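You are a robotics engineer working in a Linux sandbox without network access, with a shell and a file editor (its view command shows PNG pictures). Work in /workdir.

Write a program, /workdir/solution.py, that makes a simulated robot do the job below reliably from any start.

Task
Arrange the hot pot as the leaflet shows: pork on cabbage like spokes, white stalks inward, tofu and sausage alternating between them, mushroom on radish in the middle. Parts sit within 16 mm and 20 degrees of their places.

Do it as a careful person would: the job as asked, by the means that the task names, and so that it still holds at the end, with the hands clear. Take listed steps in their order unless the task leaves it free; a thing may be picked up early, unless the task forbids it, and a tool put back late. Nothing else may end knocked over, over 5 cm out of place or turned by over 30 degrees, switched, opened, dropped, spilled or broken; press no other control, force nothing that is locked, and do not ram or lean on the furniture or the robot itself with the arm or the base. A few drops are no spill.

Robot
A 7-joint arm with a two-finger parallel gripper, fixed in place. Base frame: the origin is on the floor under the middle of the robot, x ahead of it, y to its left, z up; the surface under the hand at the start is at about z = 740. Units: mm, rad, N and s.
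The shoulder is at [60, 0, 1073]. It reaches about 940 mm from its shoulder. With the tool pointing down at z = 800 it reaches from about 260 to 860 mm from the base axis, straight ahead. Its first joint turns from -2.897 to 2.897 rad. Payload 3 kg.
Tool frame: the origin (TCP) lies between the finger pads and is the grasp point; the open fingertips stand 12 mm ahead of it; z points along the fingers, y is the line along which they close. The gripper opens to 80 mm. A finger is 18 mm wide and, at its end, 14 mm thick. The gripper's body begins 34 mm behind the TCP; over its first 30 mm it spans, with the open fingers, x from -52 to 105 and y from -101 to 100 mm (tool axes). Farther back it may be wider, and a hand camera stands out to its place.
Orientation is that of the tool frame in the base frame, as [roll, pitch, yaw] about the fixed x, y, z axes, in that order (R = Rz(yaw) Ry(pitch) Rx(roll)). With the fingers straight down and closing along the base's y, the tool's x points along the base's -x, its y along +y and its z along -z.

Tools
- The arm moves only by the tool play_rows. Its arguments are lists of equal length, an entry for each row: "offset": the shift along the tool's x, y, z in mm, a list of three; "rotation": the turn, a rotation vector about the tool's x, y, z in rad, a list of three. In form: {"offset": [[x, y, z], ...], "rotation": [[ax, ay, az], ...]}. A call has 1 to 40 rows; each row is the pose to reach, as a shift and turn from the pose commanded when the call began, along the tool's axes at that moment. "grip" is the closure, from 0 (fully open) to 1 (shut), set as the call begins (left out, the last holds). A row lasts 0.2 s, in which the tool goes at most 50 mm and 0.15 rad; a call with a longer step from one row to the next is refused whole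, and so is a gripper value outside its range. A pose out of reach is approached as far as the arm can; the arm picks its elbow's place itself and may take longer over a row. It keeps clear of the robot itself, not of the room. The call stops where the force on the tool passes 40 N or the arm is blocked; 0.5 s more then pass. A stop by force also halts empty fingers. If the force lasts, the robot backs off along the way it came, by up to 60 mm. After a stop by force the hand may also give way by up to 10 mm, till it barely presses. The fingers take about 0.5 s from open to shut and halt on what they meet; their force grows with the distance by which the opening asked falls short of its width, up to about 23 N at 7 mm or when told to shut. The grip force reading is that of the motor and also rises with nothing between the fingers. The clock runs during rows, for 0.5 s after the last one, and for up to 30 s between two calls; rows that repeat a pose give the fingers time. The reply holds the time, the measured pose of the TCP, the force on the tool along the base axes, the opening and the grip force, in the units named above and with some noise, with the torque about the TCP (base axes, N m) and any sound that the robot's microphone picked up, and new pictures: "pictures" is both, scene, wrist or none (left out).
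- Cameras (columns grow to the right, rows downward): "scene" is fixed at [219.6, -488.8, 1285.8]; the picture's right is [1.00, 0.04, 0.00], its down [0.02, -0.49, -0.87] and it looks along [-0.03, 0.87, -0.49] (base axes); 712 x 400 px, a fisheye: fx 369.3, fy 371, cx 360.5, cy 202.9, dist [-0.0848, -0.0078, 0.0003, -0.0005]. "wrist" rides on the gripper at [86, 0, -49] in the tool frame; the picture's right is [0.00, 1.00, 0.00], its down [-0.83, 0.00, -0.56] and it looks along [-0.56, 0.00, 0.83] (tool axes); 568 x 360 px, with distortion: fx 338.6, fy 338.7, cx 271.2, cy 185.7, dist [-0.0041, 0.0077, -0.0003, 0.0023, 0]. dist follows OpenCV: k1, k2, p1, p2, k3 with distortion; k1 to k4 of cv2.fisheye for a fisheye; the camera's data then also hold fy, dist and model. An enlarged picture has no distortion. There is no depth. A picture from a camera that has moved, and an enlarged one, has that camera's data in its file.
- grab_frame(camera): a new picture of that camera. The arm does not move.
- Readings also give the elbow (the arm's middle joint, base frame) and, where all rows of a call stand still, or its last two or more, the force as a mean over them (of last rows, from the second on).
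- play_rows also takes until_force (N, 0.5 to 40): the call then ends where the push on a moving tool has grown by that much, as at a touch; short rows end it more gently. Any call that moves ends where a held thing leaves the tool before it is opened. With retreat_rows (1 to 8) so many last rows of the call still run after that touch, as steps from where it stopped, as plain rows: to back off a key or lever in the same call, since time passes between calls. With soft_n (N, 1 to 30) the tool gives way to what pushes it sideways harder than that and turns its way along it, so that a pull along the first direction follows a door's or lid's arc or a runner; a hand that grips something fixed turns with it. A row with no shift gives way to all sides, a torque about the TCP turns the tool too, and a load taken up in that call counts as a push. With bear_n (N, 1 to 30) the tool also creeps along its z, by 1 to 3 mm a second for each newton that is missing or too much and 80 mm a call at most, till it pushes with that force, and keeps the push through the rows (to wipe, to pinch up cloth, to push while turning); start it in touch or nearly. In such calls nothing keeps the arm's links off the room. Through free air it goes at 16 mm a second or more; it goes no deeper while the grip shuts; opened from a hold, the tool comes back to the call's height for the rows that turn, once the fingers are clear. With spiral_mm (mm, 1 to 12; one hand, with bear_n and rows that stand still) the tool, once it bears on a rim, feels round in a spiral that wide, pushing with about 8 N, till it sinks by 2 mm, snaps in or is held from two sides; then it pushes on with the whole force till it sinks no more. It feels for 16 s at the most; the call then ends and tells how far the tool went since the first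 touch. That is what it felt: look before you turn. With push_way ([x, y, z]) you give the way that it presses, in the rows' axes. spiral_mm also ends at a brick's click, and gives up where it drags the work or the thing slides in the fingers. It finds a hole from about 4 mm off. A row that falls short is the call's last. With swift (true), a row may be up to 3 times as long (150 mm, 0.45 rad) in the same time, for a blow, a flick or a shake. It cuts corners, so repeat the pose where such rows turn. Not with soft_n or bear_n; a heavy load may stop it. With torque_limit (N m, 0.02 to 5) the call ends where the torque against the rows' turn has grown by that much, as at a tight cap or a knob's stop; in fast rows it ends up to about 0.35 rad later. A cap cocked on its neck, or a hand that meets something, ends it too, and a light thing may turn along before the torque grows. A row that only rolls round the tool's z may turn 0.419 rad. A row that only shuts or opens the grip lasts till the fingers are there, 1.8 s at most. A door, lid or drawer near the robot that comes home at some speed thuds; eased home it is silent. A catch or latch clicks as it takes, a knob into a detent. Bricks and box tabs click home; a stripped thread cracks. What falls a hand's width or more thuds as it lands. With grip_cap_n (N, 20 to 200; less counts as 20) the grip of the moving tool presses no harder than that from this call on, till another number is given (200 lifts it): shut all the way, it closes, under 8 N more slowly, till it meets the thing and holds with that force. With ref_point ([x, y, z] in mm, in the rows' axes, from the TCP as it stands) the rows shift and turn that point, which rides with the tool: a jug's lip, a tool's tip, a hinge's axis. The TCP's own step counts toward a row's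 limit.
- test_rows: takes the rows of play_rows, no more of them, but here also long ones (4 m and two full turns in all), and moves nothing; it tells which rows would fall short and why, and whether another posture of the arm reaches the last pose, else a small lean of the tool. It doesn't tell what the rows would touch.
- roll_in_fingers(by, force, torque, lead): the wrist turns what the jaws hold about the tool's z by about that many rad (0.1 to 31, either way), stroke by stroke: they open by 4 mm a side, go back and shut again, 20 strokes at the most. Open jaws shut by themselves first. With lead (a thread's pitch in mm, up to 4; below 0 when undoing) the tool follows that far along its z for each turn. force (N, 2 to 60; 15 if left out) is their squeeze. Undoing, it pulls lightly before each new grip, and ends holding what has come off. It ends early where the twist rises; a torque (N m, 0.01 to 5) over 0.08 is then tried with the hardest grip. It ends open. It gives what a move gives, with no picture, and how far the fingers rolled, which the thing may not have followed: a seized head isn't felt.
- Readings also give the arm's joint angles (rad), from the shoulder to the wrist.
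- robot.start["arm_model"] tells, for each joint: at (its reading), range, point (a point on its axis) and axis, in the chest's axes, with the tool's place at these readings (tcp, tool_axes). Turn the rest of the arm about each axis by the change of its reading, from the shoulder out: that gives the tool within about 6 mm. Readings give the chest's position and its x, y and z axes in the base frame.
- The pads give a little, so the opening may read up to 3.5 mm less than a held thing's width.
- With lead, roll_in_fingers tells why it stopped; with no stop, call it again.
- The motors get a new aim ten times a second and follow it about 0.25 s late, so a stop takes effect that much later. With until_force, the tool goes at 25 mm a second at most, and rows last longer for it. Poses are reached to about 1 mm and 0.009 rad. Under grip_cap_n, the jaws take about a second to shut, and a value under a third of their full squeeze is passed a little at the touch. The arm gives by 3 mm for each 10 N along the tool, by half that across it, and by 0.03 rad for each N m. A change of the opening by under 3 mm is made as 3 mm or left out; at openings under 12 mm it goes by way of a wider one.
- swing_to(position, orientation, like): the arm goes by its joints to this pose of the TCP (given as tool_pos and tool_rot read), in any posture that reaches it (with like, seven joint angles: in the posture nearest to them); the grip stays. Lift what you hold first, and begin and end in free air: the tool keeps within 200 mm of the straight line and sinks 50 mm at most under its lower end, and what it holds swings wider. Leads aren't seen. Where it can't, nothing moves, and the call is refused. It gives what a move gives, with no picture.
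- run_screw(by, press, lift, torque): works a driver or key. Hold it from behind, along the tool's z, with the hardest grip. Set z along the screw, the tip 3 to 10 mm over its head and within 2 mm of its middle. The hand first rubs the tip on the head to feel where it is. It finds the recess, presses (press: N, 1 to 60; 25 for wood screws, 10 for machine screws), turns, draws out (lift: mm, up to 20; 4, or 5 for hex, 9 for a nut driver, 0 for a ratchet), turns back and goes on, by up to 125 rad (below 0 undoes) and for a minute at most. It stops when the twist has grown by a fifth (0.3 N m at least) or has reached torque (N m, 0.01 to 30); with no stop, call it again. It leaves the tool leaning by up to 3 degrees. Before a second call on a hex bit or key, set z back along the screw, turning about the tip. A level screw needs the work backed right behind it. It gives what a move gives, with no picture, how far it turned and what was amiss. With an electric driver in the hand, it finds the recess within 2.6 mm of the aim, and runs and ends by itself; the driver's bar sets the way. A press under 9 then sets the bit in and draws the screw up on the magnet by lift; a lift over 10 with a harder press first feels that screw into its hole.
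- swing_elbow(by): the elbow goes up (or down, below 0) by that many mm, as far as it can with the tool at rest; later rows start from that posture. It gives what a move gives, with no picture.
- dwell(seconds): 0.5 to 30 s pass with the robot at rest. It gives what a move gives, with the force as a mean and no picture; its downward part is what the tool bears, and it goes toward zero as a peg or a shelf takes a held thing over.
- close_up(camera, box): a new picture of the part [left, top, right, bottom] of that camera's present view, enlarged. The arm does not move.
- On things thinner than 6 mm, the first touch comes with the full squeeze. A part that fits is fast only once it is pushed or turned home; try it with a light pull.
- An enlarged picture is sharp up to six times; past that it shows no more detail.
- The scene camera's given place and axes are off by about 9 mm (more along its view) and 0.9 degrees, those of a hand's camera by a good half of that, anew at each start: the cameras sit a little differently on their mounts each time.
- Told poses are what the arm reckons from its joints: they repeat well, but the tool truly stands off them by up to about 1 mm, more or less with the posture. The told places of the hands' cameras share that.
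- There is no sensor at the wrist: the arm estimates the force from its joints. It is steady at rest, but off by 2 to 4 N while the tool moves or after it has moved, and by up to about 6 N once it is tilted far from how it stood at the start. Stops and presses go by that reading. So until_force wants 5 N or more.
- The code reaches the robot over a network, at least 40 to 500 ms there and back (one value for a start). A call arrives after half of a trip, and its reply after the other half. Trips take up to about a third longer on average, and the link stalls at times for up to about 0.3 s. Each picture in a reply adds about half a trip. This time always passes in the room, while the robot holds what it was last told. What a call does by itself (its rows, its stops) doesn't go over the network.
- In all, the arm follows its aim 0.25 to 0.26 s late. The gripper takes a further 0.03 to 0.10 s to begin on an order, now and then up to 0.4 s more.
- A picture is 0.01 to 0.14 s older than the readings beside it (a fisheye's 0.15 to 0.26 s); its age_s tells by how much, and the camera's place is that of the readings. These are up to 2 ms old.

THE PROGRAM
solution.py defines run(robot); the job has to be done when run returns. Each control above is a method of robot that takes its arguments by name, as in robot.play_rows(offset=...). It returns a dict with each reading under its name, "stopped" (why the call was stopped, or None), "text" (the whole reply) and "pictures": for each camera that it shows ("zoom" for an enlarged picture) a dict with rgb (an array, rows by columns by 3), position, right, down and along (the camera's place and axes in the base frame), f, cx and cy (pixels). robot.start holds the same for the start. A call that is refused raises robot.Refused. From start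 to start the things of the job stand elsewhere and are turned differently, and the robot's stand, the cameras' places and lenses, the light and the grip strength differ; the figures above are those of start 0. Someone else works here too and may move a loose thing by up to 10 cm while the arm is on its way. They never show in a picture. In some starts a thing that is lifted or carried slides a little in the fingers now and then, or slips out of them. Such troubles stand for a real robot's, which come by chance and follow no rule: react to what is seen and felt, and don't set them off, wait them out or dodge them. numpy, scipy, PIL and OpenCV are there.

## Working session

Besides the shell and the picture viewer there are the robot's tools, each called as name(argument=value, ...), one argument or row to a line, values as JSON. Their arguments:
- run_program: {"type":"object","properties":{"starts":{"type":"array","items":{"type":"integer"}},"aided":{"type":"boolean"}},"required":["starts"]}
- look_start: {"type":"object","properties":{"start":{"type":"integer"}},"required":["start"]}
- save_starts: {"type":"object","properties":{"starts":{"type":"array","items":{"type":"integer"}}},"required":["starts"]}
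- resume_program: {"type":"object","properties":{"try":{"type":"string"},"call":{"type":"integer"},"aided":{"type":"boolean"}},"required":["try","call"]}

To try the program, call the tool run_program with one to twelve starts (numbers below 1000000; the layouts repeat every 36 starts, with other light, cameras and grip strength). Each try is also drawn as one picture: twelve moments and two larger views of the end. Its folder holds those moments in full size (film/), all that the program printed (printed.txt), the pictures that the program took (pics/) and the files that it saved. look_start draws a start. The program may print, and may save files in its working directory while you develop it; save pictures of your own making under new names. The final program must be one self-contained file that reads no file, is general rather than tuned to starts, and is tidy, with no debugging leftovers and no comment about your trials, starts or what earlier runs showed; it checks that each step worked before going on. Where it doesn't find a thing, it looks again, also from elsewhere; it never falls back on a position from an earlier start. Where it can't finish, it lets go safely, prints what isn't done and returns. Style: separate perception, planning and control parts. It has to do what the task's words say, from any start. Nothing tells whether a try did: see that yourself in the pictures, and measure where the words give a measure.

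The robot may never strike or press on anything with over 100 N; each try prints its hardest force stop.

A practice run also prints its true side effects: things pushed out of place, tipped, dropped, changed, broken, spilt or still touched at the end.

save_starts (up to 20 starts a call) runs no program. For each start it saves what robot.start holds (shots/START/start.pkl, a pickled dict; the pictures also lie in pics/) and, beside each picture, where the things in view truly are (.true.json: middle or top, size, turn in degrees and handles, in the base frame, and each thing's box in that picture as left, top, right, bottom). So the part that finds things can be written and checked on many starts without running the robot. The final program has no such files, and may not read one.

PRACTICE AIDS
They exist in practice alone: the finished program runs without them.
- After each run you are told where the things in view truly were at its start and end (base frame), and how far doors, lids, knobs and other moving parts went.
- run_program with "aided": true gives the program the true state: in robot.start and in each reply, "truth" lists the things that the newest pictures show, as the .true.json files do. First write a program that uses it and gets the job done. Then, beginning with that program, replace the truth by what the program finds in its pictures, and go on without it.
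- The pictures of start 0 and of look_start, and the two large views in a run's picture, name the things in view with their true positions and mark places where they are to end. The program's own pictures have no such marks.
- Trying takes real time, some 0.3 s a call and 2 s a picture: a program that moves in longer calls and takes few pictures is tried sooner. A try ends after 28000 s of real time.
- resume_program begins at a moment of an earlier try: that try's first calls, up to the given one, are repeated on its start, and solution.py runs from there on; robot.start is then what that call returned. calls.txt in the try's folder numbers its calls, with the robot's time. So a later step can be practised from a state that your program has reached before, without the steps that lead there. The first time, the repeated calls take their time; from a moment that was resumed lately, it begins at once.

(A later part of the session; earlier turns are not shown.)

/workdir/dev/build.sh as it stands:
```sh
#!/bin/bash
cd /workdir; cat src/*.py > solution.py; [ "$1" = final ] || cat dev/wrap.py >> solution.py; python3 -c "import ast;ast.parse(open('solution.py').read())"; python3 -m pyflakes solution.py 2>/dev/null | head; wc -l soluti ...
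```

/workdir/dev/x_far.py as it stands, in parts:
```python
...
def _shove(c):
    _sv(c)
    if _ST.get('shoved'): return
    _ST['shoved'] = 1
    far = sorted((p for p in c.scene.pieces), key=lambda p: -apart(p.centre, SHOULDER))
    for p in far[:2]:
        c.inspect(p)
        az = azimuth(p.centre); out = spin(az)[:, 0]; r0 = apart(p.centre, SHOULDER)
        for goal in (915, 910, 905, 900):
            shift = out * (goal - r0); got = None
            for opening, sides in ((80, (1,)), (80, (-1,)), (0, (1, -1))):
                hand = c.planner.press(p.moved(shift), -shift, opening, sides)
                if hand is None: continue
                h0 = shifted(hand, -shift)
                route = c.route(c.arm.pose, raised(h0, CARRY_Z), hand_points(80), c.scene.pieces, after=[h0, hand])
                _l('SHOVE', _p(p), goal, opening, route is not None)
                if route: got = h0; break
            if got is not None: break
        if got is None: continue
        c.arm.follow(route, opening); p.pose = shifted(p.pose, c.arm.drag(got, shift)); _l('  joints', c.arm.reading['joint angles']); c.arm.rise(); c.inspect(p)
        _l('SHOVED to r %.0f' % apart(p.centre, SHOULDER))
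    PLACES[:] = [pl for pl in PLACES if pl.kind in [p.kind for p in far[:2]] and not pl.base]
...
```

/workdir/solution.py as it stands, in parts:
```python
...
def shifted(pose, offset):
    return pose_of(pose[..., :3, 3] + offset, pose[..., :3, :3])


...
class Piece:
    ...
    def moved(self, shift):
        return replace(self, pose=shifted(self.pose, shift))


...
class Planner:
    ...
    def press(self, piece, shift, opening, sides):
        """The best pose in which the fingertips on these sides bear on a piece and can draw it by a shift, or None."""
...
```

run_program(
  starts=[0,7,12,25],
  aided=true,
)

```text
start 0: the program ran to its end; ended at 295 s after 129 calls; force stops 0; side effects: none; picture: runs/048_start0/film.png
truly, at the start (base frame, mm): shallow pot middle [607.0, -99.0, 765.0], turned -90.0 degrees; cabbage stack middle [443.0, 361.0, 755.0], turned 7.0 degrees; pork slice middle [431.0, -374.0, 758.0], turned 26.0 degrees; tofu cube middle [625.0, -350.0, 764.0], turned -84.0 degrees; cabbage stack middle [447.0, 224.0, 760.0], turned 171.0 degrees; pork slice middle [466.0, -432.0, 758.0], turned 4.0 degrees; tofu cube middle [629.0, -424.0, 764.0], turned -85.0 degrees; cabbage stack middle [489.0, 157.0, 760.0], turned 2.0 degrees; pork slice middle [487.0, -521.0, 758.0], turned 93.0 degrees; tofu cube middle [588.0, -515.0, 764.0], turned -6.0 degrees; cabbage stack middle [536.0, 314.0, 760.0], turned 80.0 degrees; pork slice middle [566.0, -354.0, 758.0], turned 94.0 degrees; blood sausage slice middle [779.0, -418.0, 750.0], turned -78.0 degrees; cabbage stack middle [593.0, 240.0, 760.0], turned 4.0 degrees; pork slice middle [560.0, -427.0, 758.0], turned 5.0 degrees; cabbage stack middle [599.0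, 166.0, 760.0], turned 6.0 degrees
truly, at the end (base frame, mm): shallow pot middle [607.0, -99.0, 765.0], turned -90.0 degrees; cabbage stack middle [443.0, 361.0, 755.0], turned 7.0 degrees; pork slice middle [431.0, -374.0, 758.0], turned 26.0 degrees; tofu cube middle [625.0, -350.0, 764.0], turned -84.0 degrees; cabbage stack middle [447.0, 224.0, 760.0], turned 171.0 degrees; pork slice middle [466.0, -432.0, 758.0], turned 4.0 degrees; tofu cube middle [629.0, -424.0, 764.0], turned -85.0 degrees; cabbage stack middle [489.0, 157.0, 760.0], turned 2.0 degrees; pork slice middle [487.0, -521.0, 758.0], turned 93.0 degrees; tofu cube middle [588.0, -515.0, 764.0], turned -6.0 degrees; cabbage stack middle [536.0, 314.0, 760.0], turned 80.0 degrees; pork slice middle [566.0, -354.0, 758.0], turned 94.0 degrees; blood sausage slice middle [555.0, -7.0, 756.0], turned 85.0 degrees; cabbage stack middle [593.0, 240.0, 760.0], turned 4.0 degrees; pork slice middle [560.0, -427.0, 758.0], turned 5.0 degrees; blood sausage slice middle [713.0, -99.0, 756.0], turned 41.0 degrees
The hot pot is arranged.

start 7: the program ran to its end; ended at 290 s after 127 calls; force stops 0; side effects: none; picture: runs/048_start7/film.png
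truly, at the start (base frame, mm): shallow pot middle [519.0, 326.0, 765.0], turned -44.0 degrees; cabbage stack middle [115.0, 560.0, 757.0], turned 17.0 degrees; pork slice middle [605.0, 64.0, 758.0], turned 123.0 degrees; tofu cube middle [748.0, 175.0, 764.0], turned -43.0 degrees; cabbage stack middle [167.0, 470.0, 760.0], turned -26.0 degrees; pork slice middle [655.0, -4.0, 758.0], turned -72.0 degrees; tofu cube middle [799.0, 122.0, 764.0], turned -44.0 degrees; cabbage stack middle [270.0, 431.0, 760.0], turned 42.0 degrees; pork slice middle [701.0, -91.0, 755.0], turned -25.0 degrees; tofu cube middle [822.0, -42.0, 758.0], turned -146.0 degrees; cabbage stack middle [237.0, 633.0, 760.0], turned 101.0 degrees; pork slice middle [681.0, 123.0, 758.0], turned -51.0 degrees; blood sausage slice middle [916.0, 226.0, 750.0], turned 1.0 degrees; cabbage stack middle [296.0, 561.0, 760.0], turned 44.0 degrees; pork slice middle [749.0, 74.0, 758.0], turned 45.0 degrees; blood sausage slice middle [922.0, 121.0, 762.0], turned 101.0 degrees
truly, at the end (base frame, mm): shallow pot middle [519.0, 326.0, 765.0], turned -44.0 degrees; cabbage stack middle [115.0, 560.0, 757.0], turned 17.0 degrees; pork slice middle [605.0, 64.0, 758.0], turned 123.0 degrees; cabbage stack middle [167.0, 470.0, 760.0], turned -26.0 degrees; pork slice middle [655.0, -4.0, 758.0], turned -72.0 degrees; cabbage stack middle [270.0, 431.0, 760.0], turned 42.0 degrees; pork slice middle [701.0, -91.0, 755.0], turned -25.0 degrees; cabbage stack middle [237.0, 633.0, 760.0], turned 101.0 degrees; pork slice middle [681.0, 123.0, 758.0], turned -51.0 degrees; blood sausage slice middle [590.0, 402.0, 756.0], turned 6.0 degrees; cabbage stack middle [296.0, 561.0, 760.0], turned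 44.0 degrees; blood sausage slice middle [548.0, 225.0, 756.0], turned 42.0 degrees; cabbage stack middle [348.0, 509.0, 760.0], turned 46.0 degrees; blood sausage slice middle [416.0, 352.0, 756.0], turned -177.0 degrees; radish round middle [477.0, 643.0, 749.0], turned -112.0 degrees; shiitake mushroom middle [332.0, 686.0, 761.0], turned -70.0 degrees
The hot pot is arranged.

start 12: the program ran to its end; ended at 524 s after 255 calls; force stops 0; side effects: none; picture: runs/048_start12/film.png
truly, at the start (base frame, mm): shallow pot middle [497.0, 215.0, 765.0], turned -47.0 degrees; cabbage stack middle [117.0, 458.0, 760.0], turned 136.0 degrees; pork slice middle [627.0, -52.0, 758.0], turned -63.0 degrees; tofu cube middle [705.0, 71.0, 764.0], turned -42.0 degrees; cabbage stack middle [59.0, 405.0, 756.0], turned -24.0 degrees; pork slice middle [608.0, -140.0, 755.0], turned 71.0 degrees; tofu cube middle [839.0, -90.0, 759.0], turned 3.0 degrees; cabbage stack middle [250.0, 310.0, 760.0], turned -153.0 degrees; pork slice middle [694.0, -191.0, 758.0], turned -154.0 degrees; tofu cube middle [810.0, -33.0, 764.0], turned -47.0 degrees; cabbage stack middle [175.0, 496.0, 760.0], turned -54.0 degrees; pork slice middle [656.0, 23.0, 758.0], turned 46.0 degrees; blood sausage slice middle [885.0, 117.0, 750.0], turned -115.0 degrees; cabbage stack middle [260.0, 455.0, 760.0], turned 44.0 degrees; pork slice middle [742.0, -1.0, 758.0], turned -172.0 degrees; blood sausage slice middle [801.0, 63.0, 762.0], turned -46.0 degrees
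truly, at the end (base frame, mm): shallow pot middle [497.0, 215.0, 765.0], turned -47.0 degrees; cabbage stack middle [117.0, 458.0, 760.0], turned 136.0 degrees; pork slice middle [627.0, -52.0, 758.0], turned -63.0 degrees; tofu cube middle [474.0, 317.0, 758.0], turned -75.0 degrees; cabbage stack middle [59.0, 405.0, 756.0], turned -24.0 degrees; pork slice middle [608.0, -140.0, 755.0], turned 71.0 degrees; tofu cube middle [598.0, 186.0, 758.0], turned -17.0 degrees; cabbage stack middle [250.0, 310.0, 760.0], turned -153.0 degrees; pork slice middle [694.0, -191.0, 758.0], turned -154.0 degrees; tofu cube middle [420.0, 143.0, 758.0], turned -47.0 degrees; cabbage stack middle [175.0, 496.0, 760.0], turned -54.0 degrees; pork slice middle [656.0, 23.0, 758.0], turned 46.0 degrees; blood sausage slice middle [574.0, 288.0, 756.0], turned -63.0 degrees; cabbage stack middle [260.0, 455.0, 760.0], turned 44.0 degrees; pork slice middle [742.0, -1.0, 758.0], turned -172.0 degrees; blood sausage slice middle [522.0, 114.0, 756.0], turned -2.0 degrees
Trying again: a piece of sausage has moved.
Trying again: the tofu has slipped out.
The hot pot is arranged.

start 25: the program ran to its end; ended at 420 s after 225 calls; force stops 0; side effects: none; picture: runs/048_start25/film.png
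truly, at the start (base frame, mm): shallow pot middle [495.0, 341.0, 765.0], turned 44.0 degrees; cabbage stack middle [293.0, 438.0, 756.0], turned 126.0 degrees; pork slice middle [549.0, 95.0, 758.0], turned -154.0 degrees; tofu cube middle [705.0, 213.0, 764.0], turned -42.0 degrees; cabbage stack middle [168.0, 484.0, 760.0], turned 140.0 degrees; pork slice middle [592.0, 40.0, 758.0], turned 65.0 degrees; tofu cube middle [886.0, 97.0, 759.0], turned 175.0 degrees; cabbage stack middle [230.0, 378.0, 756.0], turned 125.0 degrees; pork slice middle [676.0, -68.0, 753.0], turned 133.0 degrees; tofu cube middle [810.0, 108.0, 764.0], turned -47.0 degrees; cabbage stack middle [208.0, 649.0, 760.0], turned 47.0 degrees; pork slice middle [656.0, 164.0, 758.0], turned 46.0 degrees; blood sausage slice middle [753.0, 315.0, 756.0], turned 14.0 degrees; cabbage stack middle [260.0, 597.0, 760.0], turned 44.0 degrees; pork slice middle [727.0, 153.0, 758.0], turned 29.0 degrees; blood sausage slice middle [853.0, 279.0, 750.0], turned -132.0 degrees
truly, at the end (base frame, mm): shallow pot middle [495.0, 341.0, 765.0], turned 44.0 degrees; cabbage stack middle [293.0, 438.0, 756.0], turned 126.0 degrees; pork slice middle [549.0, 95.0, 758.0], turned -154.0 degrees; tofu cube middle [394.0, 317.0, 758.0], turned 104.0 degrees; cabbage stack middle [168.0, 484.0, 760.0], turned 140.0 degrees; pork slice middle [592.0, 40.0, 758.0], turned 65.0 degrees; tofu cube middle [525.0, 441.0, 758.0], turned -106.0 degrees; cabbage stack middle [230.0, 378.0, 756.0], turned 125.0 degrees; pork slice middle [676.0, -68.0, 753.0], turned 133.0 degrees; tofu cube middle [567.0, 266.0, 758.0], turned 133.0 degrees; cabbage stack middle [208.0, 649.0, 760.0], turned 47.0 degrees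; pork slice middle [656.0, 164.0, 758.0], turned 46.0 degrees; blood sausage slice middle [596.0, 365.0, 756.0], turned -9.0 degrees; cabbage stack middle [260.0, 597.0, 760.0], turned 44.0 degrees; pork slice middle [727.0, 153.0, 758.0], turned 29.0 degrees; blood sausage slice middle [422.0, 417.0, 756.0], turned 33.0 degrees
Trying again: a piece of tofu has moved.
The hot pot is arranged.
```

```bash
cd /workdir; for s in 0 7 12 25; do echo == $s; grep -v "fingers\|bearings\|END\|  down\|FILL" runs/048_start$s/log.txt | cut -c1-170 | head -32; done
```

```text
== 0
  89.6   look [12, 13] *sau(791,-483,750 y91 t0 q0.80)d8 ~sau(717,-528,762 y6 t0 q0.82)d5
 115.7   look [14, 15] *sau(716,-528,762 y169 t0 q0.82)d0
 144.5   look [16, 17] *sau(779,-417,750 y-72 t0 q0.84)d0
 144.5   move g [-4.  -2.3  8.7] op 48 lean 15/14 tw -1.0/1.3 to [555.3  -7.  757.3] r 827
 183.7   look [20, 21] *sau(554,-6,756 y91 t0 q1.00)d2
 192.9   look [22, 23] *sau(791,-483,750 y72 t0 q0.80)d1
 192.9   move g [ 2.4  4.7 11.9] op 48 lean 31/29 tw 2.1/1.9 to [712.1 -99.3 757.7] r 871
 230.7   look [26, 27] *sau(713,-98,756 y87 t0 q0.96)d2
 240.0   look [28, 29] *sau(716,-528,762 y167 t0 q0.80)d0
 240.0   move g [ 2.6 -4.5  7.4] op 48 lean 30/28 tw 1.8/0.6 to [ 553.8 -188.9  757.6] r 838
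 279.0   look [32, 33] *sau(554,-189,756 y-12 t0 q1.02)d2
 290.9   look [34, 35]
== 7
  84.0   look [11, 12] ~sau(922,121,762 y-163 t0 q0.74)d8 *sau(917,227,750 y-75 t0 q0.68)d1
 110.3   look [13, 14] *sau(921,121,762 y-89 t0 q0.69)d0
 141.3   look [15, 16] *sau(778,223,762 y-88 t0 q0.89)d1
 141.3   move g [0. 0. 7.] op 48 lean 0/0 tw -0.5/-1.8 to [416.2 352.  757. ] r 752
 175.5   look [19, 20] *sau(416,352,756 y-134 t0 q0.92)d1
 185.3   look [21, 22] *sau(916,227,750 y-74 t0 q0.68)d1
 185.3   move g [-0.  -1.8 14.6] op 48 lean 45/39 tw 2.4/2.0 to [591.3 401.6 759. ] r 884
 199.1   STOPPED stopped in row 8: the arm was blocked; the commanded pose is now the measured one [-0.4, -1.7, 0.4]
 224.7   look [25, 26] *sau(589,403,756 y-6 t0 q0.93)d3
 233.2   look [27, 28] *sau(921,121,762 y-19 t0 q0.70)d0
 233.2   move g [-5.2  0.   9.4] op 48 lean 30/28 tw 1.9/0.6 to [547.  225.8 757.6] r 865
 272.1   look [31, 32] *sau(548,226,756 y81 t0 q0.94)d2
 282.7   look [33, 34]
== 12
 101.2   look [14, 15] *sau(885,116,750 y-15 t0 q0.81)d2
 128.2   look [16, 17] *tof(840,-89,759 y91 t17 q1.01)d2
 158.8   look [18, 19] *sau(812,123,750 y-107 t0 q0.94)d0
 158.8   move g [0. 0. 7.] op 48 lean 0/0 tw -0.2/-1.7 to [397.  245.7 757. ] r 762
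 182.9   STOPPED stopped in row 8: the force on the tool changed by as much as was asked; the commanded pose now lies on the row's line, as far along as the tool got [-0.
 196.2   look [22, 23] *sau(397,245,756 y-0 t0 q0.96)d1
 208.2   look [24, 25] *sau(801,63,762 y-145 t0 q0.88)d1
 208.2   move g [0. 0. 7.] op 48 lean 0/0 tw -1.8/-0.5 to [574.  287.5 757. ] r 744
 217.1 SETBACK watch_pieces a piece of sausage has moved
 225.9   look [27, 28] +sau(832,6,762 y-36 t0 q0.87) -sau(801,63,762 y-145 t0 q0.88)
 234.4   look [29, 30] *sau(884,116,750 y53 t0 q0.81)d0
 234.4   move g [-2.3  4.   8.7] op 48 lean 15/14 tw -1.0/-0.5 to [573.9 287.5 757.3] r 828
 254.8   IN HAND 32 None 7.5
 271.0   look [33, 34] *sau(574,288,756 y-96 t0 q0.96)d2
 282.5   look [35, 36] *sau(831,5,762 y-37 t0 q0.94)d1
 282.5   move g [0. 0. 7.] op 48 lean 0/0 tw 0.1/0.8 to [521.7 113.3 757. ] r 771
 320.1   look [39, 40] *sau(522,114,756 y-61 t0 q0.99)d1
 332.6   look [41, 42] *tof(705,72,764 y-42 t0 q1.05)d1
 332.6   move g [0. 0. 5.] op 47 lean 0/0 tw -0.1/0.4 to [473.4 317.7 759. ] r 649
 348.5   STOPPED stopped in row 7: the held thing left the tool; the commanded pose is now the measured one [-0.7, -2.2, 1.3]
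 352.0   IN HAND 44 None 0.0
 353.4 SETBACK check_load the tofu has slipped out
 360.6   look [45, 46] *tof(615,205,762 y-100 t92 q1.02)d40
 369.5   look [47, 48] *tof(615,205,763 y-100 t90 q1.06)d1
 369.5   move g [ 0.   1.8 12.6] op 47 lean 45/36 tw 1.8/0.4 to [473.3 317.6 761.3] r 580
 405.9   elbow swing_elbow [0.119, 0.332, 0.394, 1.627, -0.133, 1.211, -0.698]
 415.9   look [51, 52] *tof(474,318,758 y-166 t0 q0.99)d3
 426.9   look [53, 54] *tof(810,-33,764 y43 t0 q1.06)d1
 426.9   move g [4. 0. 3.] op 47 lean 0/0 tw 0.0/-0.4 to [421.2 143.5 759. ] r 753
 462.1   look [57, 58] *tof(420,144,758 y44 t0 q0.96)d1
 471.8   look [59, 60] *tof(839,-90,759 y91 t17 q1.02)d0
 471.8   move g [0.  4.6 4.7] op 47 lean 14/14 tw -0.7/-1.4 to [598.2 185.3 759.3] r 781
== 25
  82.8   look [11, 12] *sau(853,278,750 y92 t0 q0.82)d1
 107.5   look [13, 14] *tof(887,97,759 y-5 t18 q0.97)d2
 136.4   look [15, 16] *sau(784,201,762 y-109 t0 q0.98)d0
 136.4   move g [0. 0. 7.] op 48 lean 0/0 tw -0.9/-0.0 to [465.6 240.4 757. ] r 751
 169.5   look [19, 20] *sau(466,241,756 y-48 t0 q1.03)d1
 178.5   look [21, 22] ~sau(754,315,755 y128 t24 q0.87)d2 *sau(854,278,750 y-35 t0 q0.82)d1
 178.5   move g [-4.5 -2.6  9.4] op 48 lean 30/26 tw 1.9/-2.0 to [422.7 417.2 758.3] r 836
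 222.4   look [25, 26] *sau(422,417,756 y134 t0 q1.00)d2
 231.8   look [27, 28] *sau(754,315,756 y128 t24 q0.82)d0
 231.8   move g [-0.1  1.2  9.4] op 48 lean 6/28 tw -0.4/-1.0 to [597.4 365.6 757.7] r 764
 263.6   look [31, 32] *sau(597,366,756 y162 t0 q1.07)d2
 271.4   look [33, 34] *tof(706,213,764 y48 t0 q1.10)d1
 271.4   move g [0. 0. 5.] op 47 lean 0/0 tw -0.3/1.8 to [393.3 316.6 759. ] r 680
 277.9 SETBACK watch_pieces a piece of tofu has moved
 284.3   look [36, 37] +tof(743,263,764 y52 t0 q0.98) -tof(706,213,764 y48 t0 q1.10)
 294.8   look [38, 39] *tof(743,263,764 y52 t0 q1.00)d0
 294.8   move g [0. 0. 5.] op 47 lean 0/0 tw -0.2/1.8 to [393.3 316.6 759. ] r 732
 327.1   look [42, 43] *tof(394,318,758 y-78 t0 q0.92)d2
 335.6   look [44, 45] *tof(810,109,764 y135 t0 q1.05)d1
 335.6   move g [0. 0. 5.] op 47 lean 0/0 tw 1.4/-2.1 to [567.7 265.  759. ] r 758
 371.1   look [48, 49] *tof(567,266,758 y-48 t0 q0.96)d2
 379.4   look [50, 51] *tof(887,97,758 y-98 t18 q0.89)d2
 379.4   move g [-0.  -5.2  5.4] op 47 lean 19/28 tw -1.1/-0.3 to [525.2 441.7 759.7] r 829
 395.1   IN HAND 53 None 8.4
 409.3   look [54, 55] *tof(525,441,758 y162 t0 q0.91)d2
 416.6   look [56, 57]
```

```bash
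cd /workdir; grep -A5 "r 884" runs/048_start7/log.txt | cut -c1-200; grep -h -B2 -A2 "blocked" runs/0[34]*/log.txt | cut -c1-200 | head -40; grep -h -A3 "lean 45.* r 8[78]" runs/0[34]*/log.txt | cut -c1-200 | head -30; grep -n " 19[0-9]\.\| 20[0-9]\." runs/048_start7/calls.txt
```

```text
 185.3   move g [-0.  -1.8 14.6] op 48 lean 45/39 tw 2.4/2.0 to [591.3 401.6 759. ] r 884
 199.1   STOPPED stopped in row 8: the arm was blocked; the commanded pose is now the measured one [-0.4, -1.7, 0.4]
 201.5   down [ 0.4 -0.2  1.7] F [-0.4, -1.7, 0.4] grip 47.0 0.0 q3 0.2
 203.6   fingers 29.3 -> 30.5 10.2N
 213.8   down [0.3 0.1 0.1] F [-1.0, -1.5, 0.4] grip 30.5 10.8 q3 -0.5
 215.1   fingers 38.9 -> 38.5 0.0N
 185.3   look [21, 22] *sau(916,227,750 y-74 t0 q0.68)d1
 185.3   move g [-0.  -1.8 14.6] op 48 lean 45/39 tw 2.4/2.0 to [591.3 401.6 759. ] r 884
 199.1   STOPPED stopped in row 8: the arm was blocked; the commanded pose is now the measured one [-0.4, -1.7, 0.4]
 201.5   down [ 0.4 -0.2  1.7] F [-0.4, -1.7, 0.4] grip 47.0 0.0 q3 0.2
 203.6   fingers 29.3 -> 30.5 10.2N
 657.1   move g [-1.8  0.  14.6] op 48 lean 45/39 tw 2.4/0.9 to [524.2 129.1 758.8] r 884
 672.7   down [ 0.5  0.  -0.2] F [2.4, 0.8, 1.0] grip 47.2 0.0 q3 -0.1
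 674.1   fingers 29.3 -> 30.8 8.6N
 686.5   down [-0.1 -0.  -0.4] F [1.8, 1.6, -1.1] grip 30.8 8.7 q3 -1.1
--
 532.8   move g [ 5.   2.9 14.6] op 48 lean 45/38 tw 2.3/1.9 to [588.9 407.2 759.1] r 880
 552.1   down [ 1.1 -1.5  3. ] F [2.8, 0.4, 0.8] grip 46.8 0.0 q3 0.2
 553.7   fingers 29.3 -> 31.0 6.7N
 566.2   down [ 0.3 -0.1  0.5] F [2.2, -1.5, 0.3] grip 31.0 7.3 q3 -0.6
--
 446.6   move g [-2.9 -5.  14.6] op 48 lean 45/36 tw 1.9/2.0 to [586.8 407.6 759.5] r 880
 463.0   down [0.  0.3 1.2] F [-2.8, -0.5, 2.1] grip 47.7 0.1 q3 0.0
 464.2   fingers 29.3 -> 31.1 4.9N
 475.2   down [-0.3 -0.   0.5] F [-2.4, -1.0, 2.5] grip 30.7 7.0 q3 -0.1
--
 495.6   move g [ 1.5 -0.9 14.6] op 48 lean 45/39 tw 2.2/0.7 to [531.7 268.3 758.7] r 882
 509.5   down [ 0.1 -0.5  0.3] F [2.0, -2.1, 0.5] grip 47.9 0.0 q3 0.4
 511.2   fingers 29.3 -> 30.9 10.2N
 522.9   down [-0.3 -0.5  0.4] F [-1.3, -2.1, 0.1] grip 30.9 10.0 q3 0.3
--
 185.3   move g [-0.  -1.8 14.6] op 48 lean 45/39 tw 2.4/2.0 to [591.3 401.6 759. ] r 884
 199.1   STOPPED stopped in row 8: the arm was blocked; the commanded pose is now the measured one [-0.4, -1.7, 0.4]
 201.5   down [ 0.4 -0.2  1.7] F [-0.4, -1.7, 0.4] grip 47.0 0.0 q3 0.2
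 203.6   fingers 29.3 -> 30.5 10.2N
72:72 191.8 s play_rows
73:73 195.3 s play_rows
74:74 196.1 s play_rows
75:75 199.1 s play_rows
76:76 201.5 s play_rows
77:77 203.6 s play_rows
78:78 205.2 s play_rows
79:79 205.3 s test_rows
80:80 208.4 s play_rows
81:81 209.2 s play_rows
```

```bash
cd /workdir; python3 - <<'E'
s=open('dev/x_far.py').read()
s=s.replace("hand = c.planner.press(p.moved(shift), -shift, opening, sides)","keep = p.pose; p.pose = shifted(keep, shift); hand = c.planner.press(p, -shift, opening, sides); p.pose = keep")
s=s.replace("(915, 910, 905, 900)","(920, 914, 908, 902)")
open('dev/x_far.py','w').write(s)
E
dev/build.sh; cat dev/x_far.py >> solution.py
```

```text
2164 solution.py
```

run_program(
  starts=[0,7,12],
  aided=true,
)

```text
start 0: the program ran to its end; ended at 1217 s after 400 calls; force stops 0; side effects: none; picture: runs/049_start0/film.png
truly, at the start (base frame, mm): shallow pot middle [607.0, -99.0, 765.0], turned -90.0 degrees; cabbage stack middle [443.0, 361.0, 755.0], turned 7.0 degrees; pork slice middle [431.0, -374.0, 758.0], turned 26.0 degrees; tofu cube middle [625.0, -350.0, 764.0], turned -84.0 degrees; cabbage stack middle [447.0, 224.0, 760.0], turned 171.0 degrees; pork slice middle [466.0, -432.0, 758.0], turned 4.0 degrees; tofu cube middle [629.0, -424.0, 764.0], turned -85.0 degrees; cabbage stack middle [489.0, 157.0, 760.0], turned 2.0 degrees; pork slice middle [487.0, -521.0, 758.0], turned 93.0 degrees; tofu cube middle [588.0, -515.0, 764.0], turned -6.0 degrees; cabbage stack middle [536.0, 314.0, 760.0], turned 80.0 degrees; pork slice middle [566.0, -354.0, 758.0], turned 94.0 degrees; blood sausage slice middle [779.0, -418.0, 750.0], turned -78.0 degrees; cabbage stack middle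 [593.0, 240.0, 760.0], turned 4.0 degrees; pork slice middle [560.0, -427.0, 758.0], turned 5.0 degrees; cabbage stack middle [599.0, 166.0, 760.0], turned 6.0 degrees
truly, at the end (base frame, mm): shallow pot middle [607.0, -99.0, 765.0], turned -90.0 degrees; cabbage stack middle [443.0, 361.0, 755.0], turned 7.0 degrees; pork slice middle [431.0, -374.0, 758.0], turned 26.0 degrees; tofu cube middle [625.0, -350.0, 764.0], turned -84.0 degrees; cabbage stack middle [447.0, 224.0, 760.0], turned 171.0 degrees; pork slice middle [466.0, -432.0, 758.0], turned 4.0 degrees; tofu cube middle [629.0, -424.0, 764.0], turned -85.0 degrees; cabbage stack middle [489.0, 157.0, 760.0], turned 2.0 degrees; pork slice middle [487.0, -521.0, 758.0], turned 93.0 degrees; tofu cube middle [588.0, -515.0, 764.0], turned -6.0 degrees; cabbage stack middle [536.0, 314.0, 760.0], turned 80.0 degrees; pork slice middle [566.0, -354.0, 758.0], turned 94.0 degrees; blood sausage slice middle [555.0, -8.0, 756.0], turned 65.0 degrees; cabbage stack middle [593.0, 240.0, 760.0], turned 4.0 degrees; pork slice middle [560.0, -427.0, 758.0], turned 5.0 degrees; cabbage stack middle [599.0, 166.0, 760.0], turned 6.0 degrees
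Not done: sausage at 330 degrees.

start 7: the program ran to its end; ended at 2068 s after 810 calls; force stops 0; side effects: none; picture: runs/049_start7/film.png
truly, at the start (base frame, mm): shallow pot middle [519.0, 326.0, 765.0], turned -44.0 degrees; cabbage stack middle [115.0, 560.0, 757.0], turned 17.0 degrees; pork slice middle [605.0, 64.0, 758.0], turned 123.0 degrees; tofu cube middle [748.0, 175.0, 764.0], turned -43.0 degrees; cabbage stack middle [167.0, 470.0, 760.0], turned -26.0 degrees; pork slice middle [655.0, -4.0, 758.0], turned -72.0 degrees; tofu cube middle [799.0, 122.0, 764.0], turned -44.0 degrees; cabbage stack middle [270.0, 431.0, 760.0], turned 42.0 degrees; pork slice middle [701.0, -91.0, 755.0], turned -25.0 degrees; tofu cube middle [822.0, -42.0, 758.0], turned -146.0 degrees; cabbage stack middle [237.0, 633.0, 760.0], turned 101.0 degrees; pork slice middle [681.0, 123.0, 758.0], turned -51.0 degrees; blood sausage slice middle [916.0, 226.0, 750.0], turned 1.0 degrees; cabbage stack middle [296.0, 561.0, 760.0], turned 44.0 degrees; pork slice middle [749.0, 74.0, 758.0], turned 45.0 degrees; blood sausage slice middle [922.0, 121.0, 762.0], turned 101.0 degrees
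truly, at the end (base frame, mm): shallow pot middle [519.0, 326.0, 765.0], turned -44.0 degrees; cabbage stack middle [115.0, 560.0, 757.0], turned 17.0 degrees; pork slice middle [605.0, 64.0, 758.0], turned 123.0 degrees; cabbage stack middle [167.0, 470.0, 760.0], turned -26.0 degrees; pork slice middle [655.0, -4.0, 758.0], turned -72.0 degrees; cabbage stack middle [270.0, 431.0, 760.0], turned 42.0 degrees; pork slice middle [701.0, -91.0, 755.0], turned -25.0 degrees; cabbage stack middle [237.0, 633.0, 760.0], turned 101.0 degrees; pork slice middle [681.0, 123.0, 758.0], turned -51.0 degrees; blood sausage slice middle [959.0, 236.0, 750.0], turned -3.0 degrees; cabbage stack middle [296.0, 561.0, 760.0], turned 44.0 degrees; blood sausage slice middle [591.0, 401.0, 756.0], turned 83.0 degrees; cabbage stack middle [348.0, 509.0, 760.0], turned 46.0 degrees; blood sausage slice middle [416.0, 352.0, 756.0], turned -167.0 degrees; radish round middle [477.0, 643.0, 749.0], turned -112.0 degrees; shiitake mushroom middle [332.0, 686.0, 761.0], turned -70.0 degrees
Trying again: the fingers closed on no sausage.
Not done: sausage at 330 degrees.

start 12: the program ran to its end; ended at 1226 s after 706 calls; force stops 0; side effects: none; picture: runs/049_start12/film.png
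truly, at the start (base frame, mm): shallow pot middle [497.0, 215.0, 765.0], turned -47.0 degrees; cabbage stack middle [117.0, 458.0, 760.0], turned 136.0 degrees; pork slice middle [627.0, -52.0, 758.0], turned -63.0 degrees; tofu cube middle [705.0, 71.0, 764.0], turned -42.0 degrees; cabbage stack middle [59.0, 405.0, 756.0], turned -24.0 degrees; pork slice middle [608.0, -140.0, 755.0], turned 71.0 degrees; tofu cube middle [839.0, -90.0, 759.0], turned 3.0 degrees; cabbage stack middle [250.0, 310.0, 760.0], turned -153.0 degrees; pork slice middle [694.0, -191.0, 758.0], turned -154.0 degrees; tofu cube middle [810.0, -33.0, 764.0], turned -47.0 degrees; cabbage stack middle [175.0, 496.0, 760.0], turned -54.0 degrees; pork slice middle [656.0, 23.0, 758.0], turned 46.0 degrees; blood sausage slice middle [885.0, 117.0, 750.0], turned -115.0 degrees; cabbage stack middle [260.0, 455.0, 760.0], turned 44.0 degrees; pork slice middle [742.0, -1.0, 758.0], turned -172.0 degrees; blood sausage slice middle [801.0, 63.0, 762.0], turned -46.0 degrees
truly, at the end (base frame, mm): shallow pot middle [497.0, 215.0, 765.0], turned -47.0 degrees; cabbage stack middle [117.0, 458.0, 760.0], turned 136.0 degrees; pork slice middle [627.0, -52.0, 758.0], turned -62.0 degrees; tofu cube middle [473.0, 318.0, 758.0], turned 13.0 degrees; cabbage stack middle [59.0, 405.0, 756.0], turned -24.0 degrees; pork slice middle [608.0, -141.0, 755.0], turned 71.0 degrees; tofu cube middle [599.0, 187.0, 758.0], turned -18.0 degrees; cabbage stack middle [250.0, 310.0, 760.0], turned -153.0 degrees; pork slice middle [694.0, -191.0, 758.0], turned -154.0 degrees; tofu cube middle [421.0, 142.0, 758.0], turned -46.0 degrees; cabbage stack middle [175.0, 496.0, 760.0], turned -54.0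 degrees; pork slice middle [656.0, 23.0, 758.0], turned 46.0 degrees; blood sausage slice middle [524.0, 113.0, 756.0], turned 136.0 degrees; cabbage stack middle [260.0, 455.0, 760.0], turned 44.0 degrees; pork slice middle [742.0, -1.0, 758.0], turned -172.0 degrees; blood sausage slice middle [573.0, 288.0, 756.0], turned -55.0 degrees
Trying again: the hand ended 7 mm short (None).
The hot pot is arranged.
```

```bash
cd /workdir; for s in 0 7 12; do echo == $s; grep -v "fingers\|bearings\|END\|FILL" runs/049_start$s/log.txt | cut -c1-150 | head -48; done
```

```text
== 0
  86.4   look [12, 13] *sau(791,-483,750 y-160 t0 q0.82)d8 ~sau(716,-528,762 y83 t0 q0.82)d5
  86.4 SHOVE sau(791,-483,750 y-160 t0 q0.82) 920 80 True
 100.2   down [ 0.4 -0.2  0.1] F [2.8, -1.0, -2.5] grip 80.0 0.1 q3 0.7
 115.7   drag [ 36.5 -24.1   0. ] [ 37.5 -24.8   0. ] [ 36.8 -25.   -0.4] F [0.2, -1.9, 1.8]
 115.7   joints [-0.855, 1.656, 0.843, 0.648, -0.578, 0.236, -3.567]
 129.9   look [14, 15] *sau(828,-507,750 y-52 t0 q0.74)d1
 129.9 SHOVED to r 921
 137.8   look [16, 17] *sau(716,-528,762 y-127 t0 q0.81)d0
 137.8 SHOVE sau(716,-528,762 y-127 t0 q0.81) 920 80 True
 150.3   down [-0.2 -0.5 -1.2] F [2.8, -2.2, -3.6] grip 80.0 0.0 q3 0.8
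 173.0   drag [ 60.9 -49.    0. ] [ 35.1 -28.2   0. ] [ 35.1 -28.7  -8.2] F [3.8, -0.7, -1.5]
 173.0   joints [-1.176, 1.583, 0.937, 1.035, -0.717, 0.038, -3.145]
 186.7   look [18, 19] *sau(735,-541,757 y46 t43 q0.70)d22
 186.7 SHOVED to r 865
 194.2   look [20, 21] *sau(779,-417,750 y36 t0 q0.86)d0
 194.2   move g [-2.3  4.   8.7] op 48 lean 15/14 tw -0.7/1.3 to [555.2  -7.3 757.3] r 827
 205.6   down [0.3 0.  0. ] F [4.1, 0.7, -1.4] grip 48.0 0.0 q3 0.0
 221.7   down [-0.1 -1.  -0.2] F [-0.4, 1.6, 0.2] grip 31.2 6.0 q3 0.6
 231.9   look [24, 25] *sau(555,-8,756 y-179 t0 q0.98)d1
 240.9   look [26, 27] *sau(828,-507,750 y-55 t0 q0.74)d0
 240.9   no move sau(828,-507,750 y-55 t0 q0.74) play 7.5 0.2
 255.1   look [28, 29] *sau(736,-541,757 y-104 t42 q0.75)d0
 255.1   no move sau(736,-541,757 y-104 t42 q0.75) play 7.5 0.2
 268.8   look [30, 31] *sau(828,-507,750 y-55 t0 q0.77)d1
 268.8   no move sau(828,-507,750 y-55 t0 q0.77) play 7.5 0.2
 268.8   no move sau(828,-507,750 y-55 t0 q0.77) play 10 0.5
 268.8   LOOSEN sau(828,-507,750 y-55 t0 q0.77) 0
 268.8   DRAW False sau(828,-507,750 y-55 t0 q0.77) [-43.3  25.    0. ]
 292.3   down [ 0.2  0.1 -0.2] F [3.5, -2.2, -1.2] grip 79.5 0.0 q3 1.1
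 307.4   drag [-25.   43.3   0. ] [-7.5 13.   0. ] [-7.  12.8 -8. ] F [3.4, -0.8, -1.5]
 309.0   DRAW True sau(828,-507,750 y-55 t0 q0.77) [-25.   43.3   0. ]
 323.1   look [32, 33] *sau(829,-509,750 y-162 t0 q0.77)d18
 331.0   look [34, 35] *sau(736,-541,757 y-106 t42 q0.74)d0
 331.0   no move sau(736,-541,757 y-106 t42 q0.74) play 7.5 0.2
 331.0   move ASIDE g [-3.7 -5.2 11.3] op 48 lean 35/47 tw 2.3/-2.1 to [ 466.5 -273.   757.4] r 868
 349.2   down [-0.9 -0.2 -0.2] F [1.9, -0.8, -3.3] grip 47.9 0.1 q3 0.3
 369.2   down [0.4 0.2 0.2] F [1.1, -0.4, 0.4] grip 31.2 6.7 q3 0.4
 380.6   look [38, 39] *sau(467,-276,750 y-27 t0 q0.95)d8
 390.1   look [40, 41] *sau(466,-275,750 y-24 t0 q0.94)d1
 390.1   move g [0. 0. 7.] op 48 lean 0/0 tw 1.0/-0.6 to [712.2 -99.2 757. ] r 491
 405.6   down [ 0.2  0.1 -0.1] F [0.4, -0.2, 0.1] grip 47.7 0.1 q3 0.4
 417.6   down [-0.8 -0.3 -0.3] F [0.1, 0.3, 0.3] grip 31.0 6.3 q3 0.3
 427.1   look [44, 45] *sau(711,-99,756 y-79 t0 q1.01)d1
 439.2   look [46, 47] *sau(829,-510,750 y18 t0 q0.76)d0
 439.2   no move sau(829,-510,750 y18 t0 q0.76) play 7.5 0.2
 439.2   no move sau(829,-510,750 y18 t0 q0.76) play 10 0.5
 439.2   LOOSEN sau(829,-510,750 y18 t0 q0.76) 1
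 439.2   test_rows no: row 10 (row 10: joint 2, 7 at its end (1 is at the shoulder); short by 11.0 mm and 0.0 rad; another posture of the arm reaches 
== 7
  76.0   look [11, 12] ~sau(922,121,762 y-125 t0 q0.72)d2 *sau(917,227,750 y-37 t0 q0.69)d1
  76.0 SHOVE sau(917,227,750 y-37 t0 q0.69) 920 80 True
  89.2   down [ 0.  -0.3 -0.2] F [-0.1, -1.8, 0.3] grip 80.0 0.1 q3 1.0
  99.5   drag [32.5  8.6  0. ] [33.8  9.   0. ] [33.2  8.7  1.6] F [-1.6, -1.7, 2.3]
  99.5   joints [-0.115, 1.74, 1.157, 0.689, -0.639, 0.284, -3.608]
 112.2   look [13, 14] *sau(949,236,750 y-70 t0 q0.62)d1
 112.2 SHOVED to r 920
 119.0   look [15, 16] *sau(922,121,762 y-127 t0 q0.73)d0
 119.0 SHOVE sau(922,121,762 y-127 t0 q0.73) 920 80 True
 130.4   down [-0.1 -0.1  0.5] F [0.4, -2.3, 0.7] grip 80.0 0.0 q3 0.9
 150.4   drag [49.5  7.   0. ] [54.5  7.6  0. ] [54.8  6.1 -3.4] F [-0.9, -1.7, 4.0]
 150.4   joints [-0.103, 1.738, 1.093, 0.501, -0.461, 0.302, -3.517]
 163.3   look [17, 18] *sau(944,119,757 y-80 t33 q0.56)d33
 163.3 SHOVED to r 892
 171.1   look [19, 20] *sau(778,223,762 y-67 t0 q0.89)d1
 171.1   move g [0. 0. 7.] op 48 lean 0/0 tw -0.7/-1.8 to [416.4 352.2 757. ] r 752
 184.1   down [ 0.5 -0.1 -0.8] F [1.0, 0.0, 0.6] grip 48.0 0.0 q3 -0.0
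 195.9   down [-0.1 -0.2  0.3] F [0.0, 0.0, 1.3] grip 31.0 10.8 q3 -0.1
 205.3   look [23, 24] *sau(416,352,756 y-87 t0 q0.91)d1
 216.3   look [25, 26] *sau(948,236,750 y-83 t0 q0.64)d1
 216.3   no move sau(948,236,750 y-83 t0 q0.64) play 7.5 0.2
 229.2   look [27, 28] *sau(945,119,757 y-80 t33 q0.61)d0
 229.2   no move sau(945,119,757 y-80 t33 q0.61) play 7.5 0.2
 241.9   look [29, 30] *sau(948,236,750 y-48 t0 q0.63)d0
 241.9   no move sau(948,236,750 y-48 t0 q0.63) play 7.5 0.2
 241.9   no move sau(948,236,750 y-48 t0 q0.63) play 10 0.5
 241.9   LOOSEN sau(948,236,750 y-48 t0 q0.63) 0
 264.0   down [ 0.1 -0.3 -0.3] F [-0.9, -1.6, -0.2] grip 80.0 0.0 q3 1.1
 279.2   drag [-50.   0.   0.] [-15.   0.   0.] [-14.5   0.   -8.2] F [-0.4, -3.4, 0.2]
 280.7   DRAW True sau(948,236,750 y-48 t0 q0.63) [-50.   0.   0.]
 293.6   look [31, 32] *sau(953,237,750 y54 t0 q0.67)d20
 301.4   look [33, 34] *sau(945,119,758 y-63 t31 q0.65)d1
 301.4   no move sau(945,119,758 y-63 t31 q0.65) play 7.5 0.2
 301.4   move ASIDE g [-1.7 -6.2  8.3] op 48 lean 48/50 tw 2.3/2.1 to [526.8 111.7 757.1] r 891
 317.8   down [-0.  -0.4  0.6] F [-0.8, -1.3, 0.8] grip 47.0 0.0 q3 0.1
 331.6   down [ 0.7 -0.4  0.5] F [0.2, -1.2, 0.7] grip 32.8 19.1 q3 1.0
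 339.4   elbow swing_elbow [0.127, 0.353, 0.576, 1.637, -0.208, 1.211, -0.653]
 349.5   look [37, 38] *sau(526,114,750 y-144 t0 q0.85)d8
 357.9   look [39, 40] *sau(526,114,750 y-141 t0 q0.86)d0
 357.9   move g [0. 0. 7.] op 48 lean 0/0 tw 0.2/-0.6 to [591.2 402.2 757. ] r 480
 368.7   down [-0.6 -0.3 -0.6] F [0.1, -0.6, 1.4] grip 48.0 0.0 q3 0.2
 379.3   look [42, 43] *sau(527,144,750 y140 t0 q0.80)d30
 389.3   look [44, 45] *sau(527,144,750 y140 t0 q0.80)d0
 389.3   move g [0. 0. 7.] op 48 lean 0/0 tw 0.3/-0.6 to [591.2 402.2 757. ] r 489
 401.1   down [ 0.3 -0.3 -0.4] F [-0.1, -0.1, 1.5] grip 47.0 0.1 q3 0.3
 413.1   down [-0.2  0.2  0.2] F [-0.2, -0.7, 1.3] grip 31.0 9.4 q3 0.2
 422.1   look [48, 49] *sau(590,403,756 y74 t0 q0.90)d1
 433.8   look [50, 51] *sau(954,237,750 y15 t0 q0.61)d1
== 12
  95.5   look [14, 15] *sau(884,116,750 y123 t0 q0.80)d2
  95.5   test_rows no: row 8 (row 8: joint 2, 7 at its end (1 is at the shoulder); short by 5.0 mm and 0.0 rad; another posture of the arm reaches the
  95.5   test_rows no: row 10 (row 10: joint 2, 7 at its end (1 is at the shoulder); short by 5.0 mm and 0.0 rad; another posture of the arm reaches t
  95.5 SHOVE sau(884,116,750 y123 t0 q0.80) 920 80 False
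  95.5 SHOVE sau(884,116,750 y123 t0 q0.80) 920 80 True
 111.9   down [ 0.2  0.6 -0.1] F [-0.3, -1.8, 1.6] grip 80.0 0.0 q3 -0.2
 125.3   drag [86.6 12.2  0. ] [0. 0. 0.] [ 0.1  0.3 -8.6] F [-0.9, -3.4, 1.9]
 125.3   joints [0.25, 1.08, -0.239, 1.33, -1.311, 0.255, -1.319]
 137.2   look [16, 17] +sau(964,74,750 y-8 t0 q0.75) -sau(884,116,750 y123 t0 q0.80)
 137.2 SHOVED to r 833
 146.9   look [18, 19] *tof(839,-89,759 y-90 t18 q1.02)d3
 146.9 SHOVE tof(839,-89,759 y-90 t18 q1.02) 920 80 True
 158.9   down [ 0.2 -0.2  0.7] F [1.3, -2.0, 0.8] grip 80.0 0.1 q3 0.3
 175.6   drag [134.9 -15.5   0. ] [ 9.9 -1.1  0. ] [ 9.8 -1.5 -8.5] F [-0.8, -2.8, -0.2]
 175.6   joints [-0.49, 1.166, 0.353, 1.506, -0.887, -0.41, -2.482]
 187.4   look [20, 21] *tof(849,-89,752 y-92 t0 q0.73)d7
 187.4 SHOVED to r 794
 198.2   look [22, 23] *sau(813,124,750 y17 t0 q0.96)d1
 198.2   move g [0. 0. 7.] op 48 lean 0/0 tw -0.1/-1.7 to [396.9 244.8 757. ] r 763
 213.0   down [0.7 0.1 0.1] F [-1.8, -0.8, 1.6] grip 48.0 0.1 q3 0.2
 226.5   down [ 0.1 -0.  -0.3] F [-1.8, -1.5, 0.7] grip 31.4 8.2 q3 0.1
 236.8   look [26, 27] *sau(397,245,756 y170 t0 q0.97)d1
 247.4   look [28, 29] *sau(801,63,762 y53 t0 q0.91)d1
 247.4   move g [0. 0. 7.] op 48 lean 0/0 tw 0.1/-0.5 to [573.6 287.9 757. ] r 743
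 262.1   down [ 0.2  0.5 -0.3] F [-0.6, -0.8, 1.9] grip 47.4 0.1 q3 -0.0
 274.5   down [-0.2 -0.2  0.6] F [-1.3, -1.3, 1.7] grip 30.7 8.5 q3 -0.0
 284.7   look [32, 33] *sau(574,288,756 y36 t0 q1.01)d1
 295.2   look [34, 35] *sau(963,74,750 y39 t0 q0.75)d1
 295.2   no move sau(963,74,750 y39 t0 q0.75) play 7.5 0.2
 308.2   look [36, 37] *sau(964,74,750 y162 t0 q0.75)d1
 308.2   no move sau(964,74,750 y162 t0 q0.75) play 7.5 0.2
 308.2   no move sau(964,74,750 y162 t0 q0.75) play 10 0.5
 308.2   LOOSEN sau(964,74,750 y162 t0 q0.75) 0
 327.1   down [-0.3 -0.1  1.2] F [-0.4, -2.5, 1.6] grip 0.0 0.1 q3 0.6
 344.9   drag [-50.   0.   0.] [-15.   0.   0.] [-15.4  -0.2  -9.2] F [-0.3, -3.6, 1.3]
 346.7   DRAW True sau(964,74,750 y162 t0 q0.75) [-50.   0.   0.]
 359.4   look [38, 39] *sau(967,74,750 y56 t0 q0.71)d18
 367.4   look [40, 41] *sau(966,74,750 y-51 t0 q0.73)d1
 367.4   no move sau(966,74,750 y-51 t0 q0.73) play 7.5 0.2
 367.4   no move sau(966,74,750 y-51 t0 q0.73) play 10 0.5
 367.4   LOOSEN sau(966,74,750 y-51 t0 q0.73) 1
 385.0   down [-0.1 -0.2 -0.3] F [-0.2, -0.8, 1.0] grip 80.0 0.1 q3 0.9
 401.0   drag [-50.   0.   0.] [-15.   0.   0.] [-15.3   0.5  -8.2] F [-0.5, -2.2, 0.2]
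 402.6   DRAW True sau(966,74,750 y-51 t0 q0.73) [-50.   0.   0.]
 415.1   look [42, 43] *sau(969,73,750 y-71 t0 q0.73)d18
 425.1   look [44, 45] *sau(969,73,750 y-21 t0 q0.74)d0
 425.1   no move sau(969,73,750 y-21 t0 q0.74) play 7.5 0.2
 425.1   no move sau(969,73,750 y-21 t0 q0.74) play 10 0.5
```

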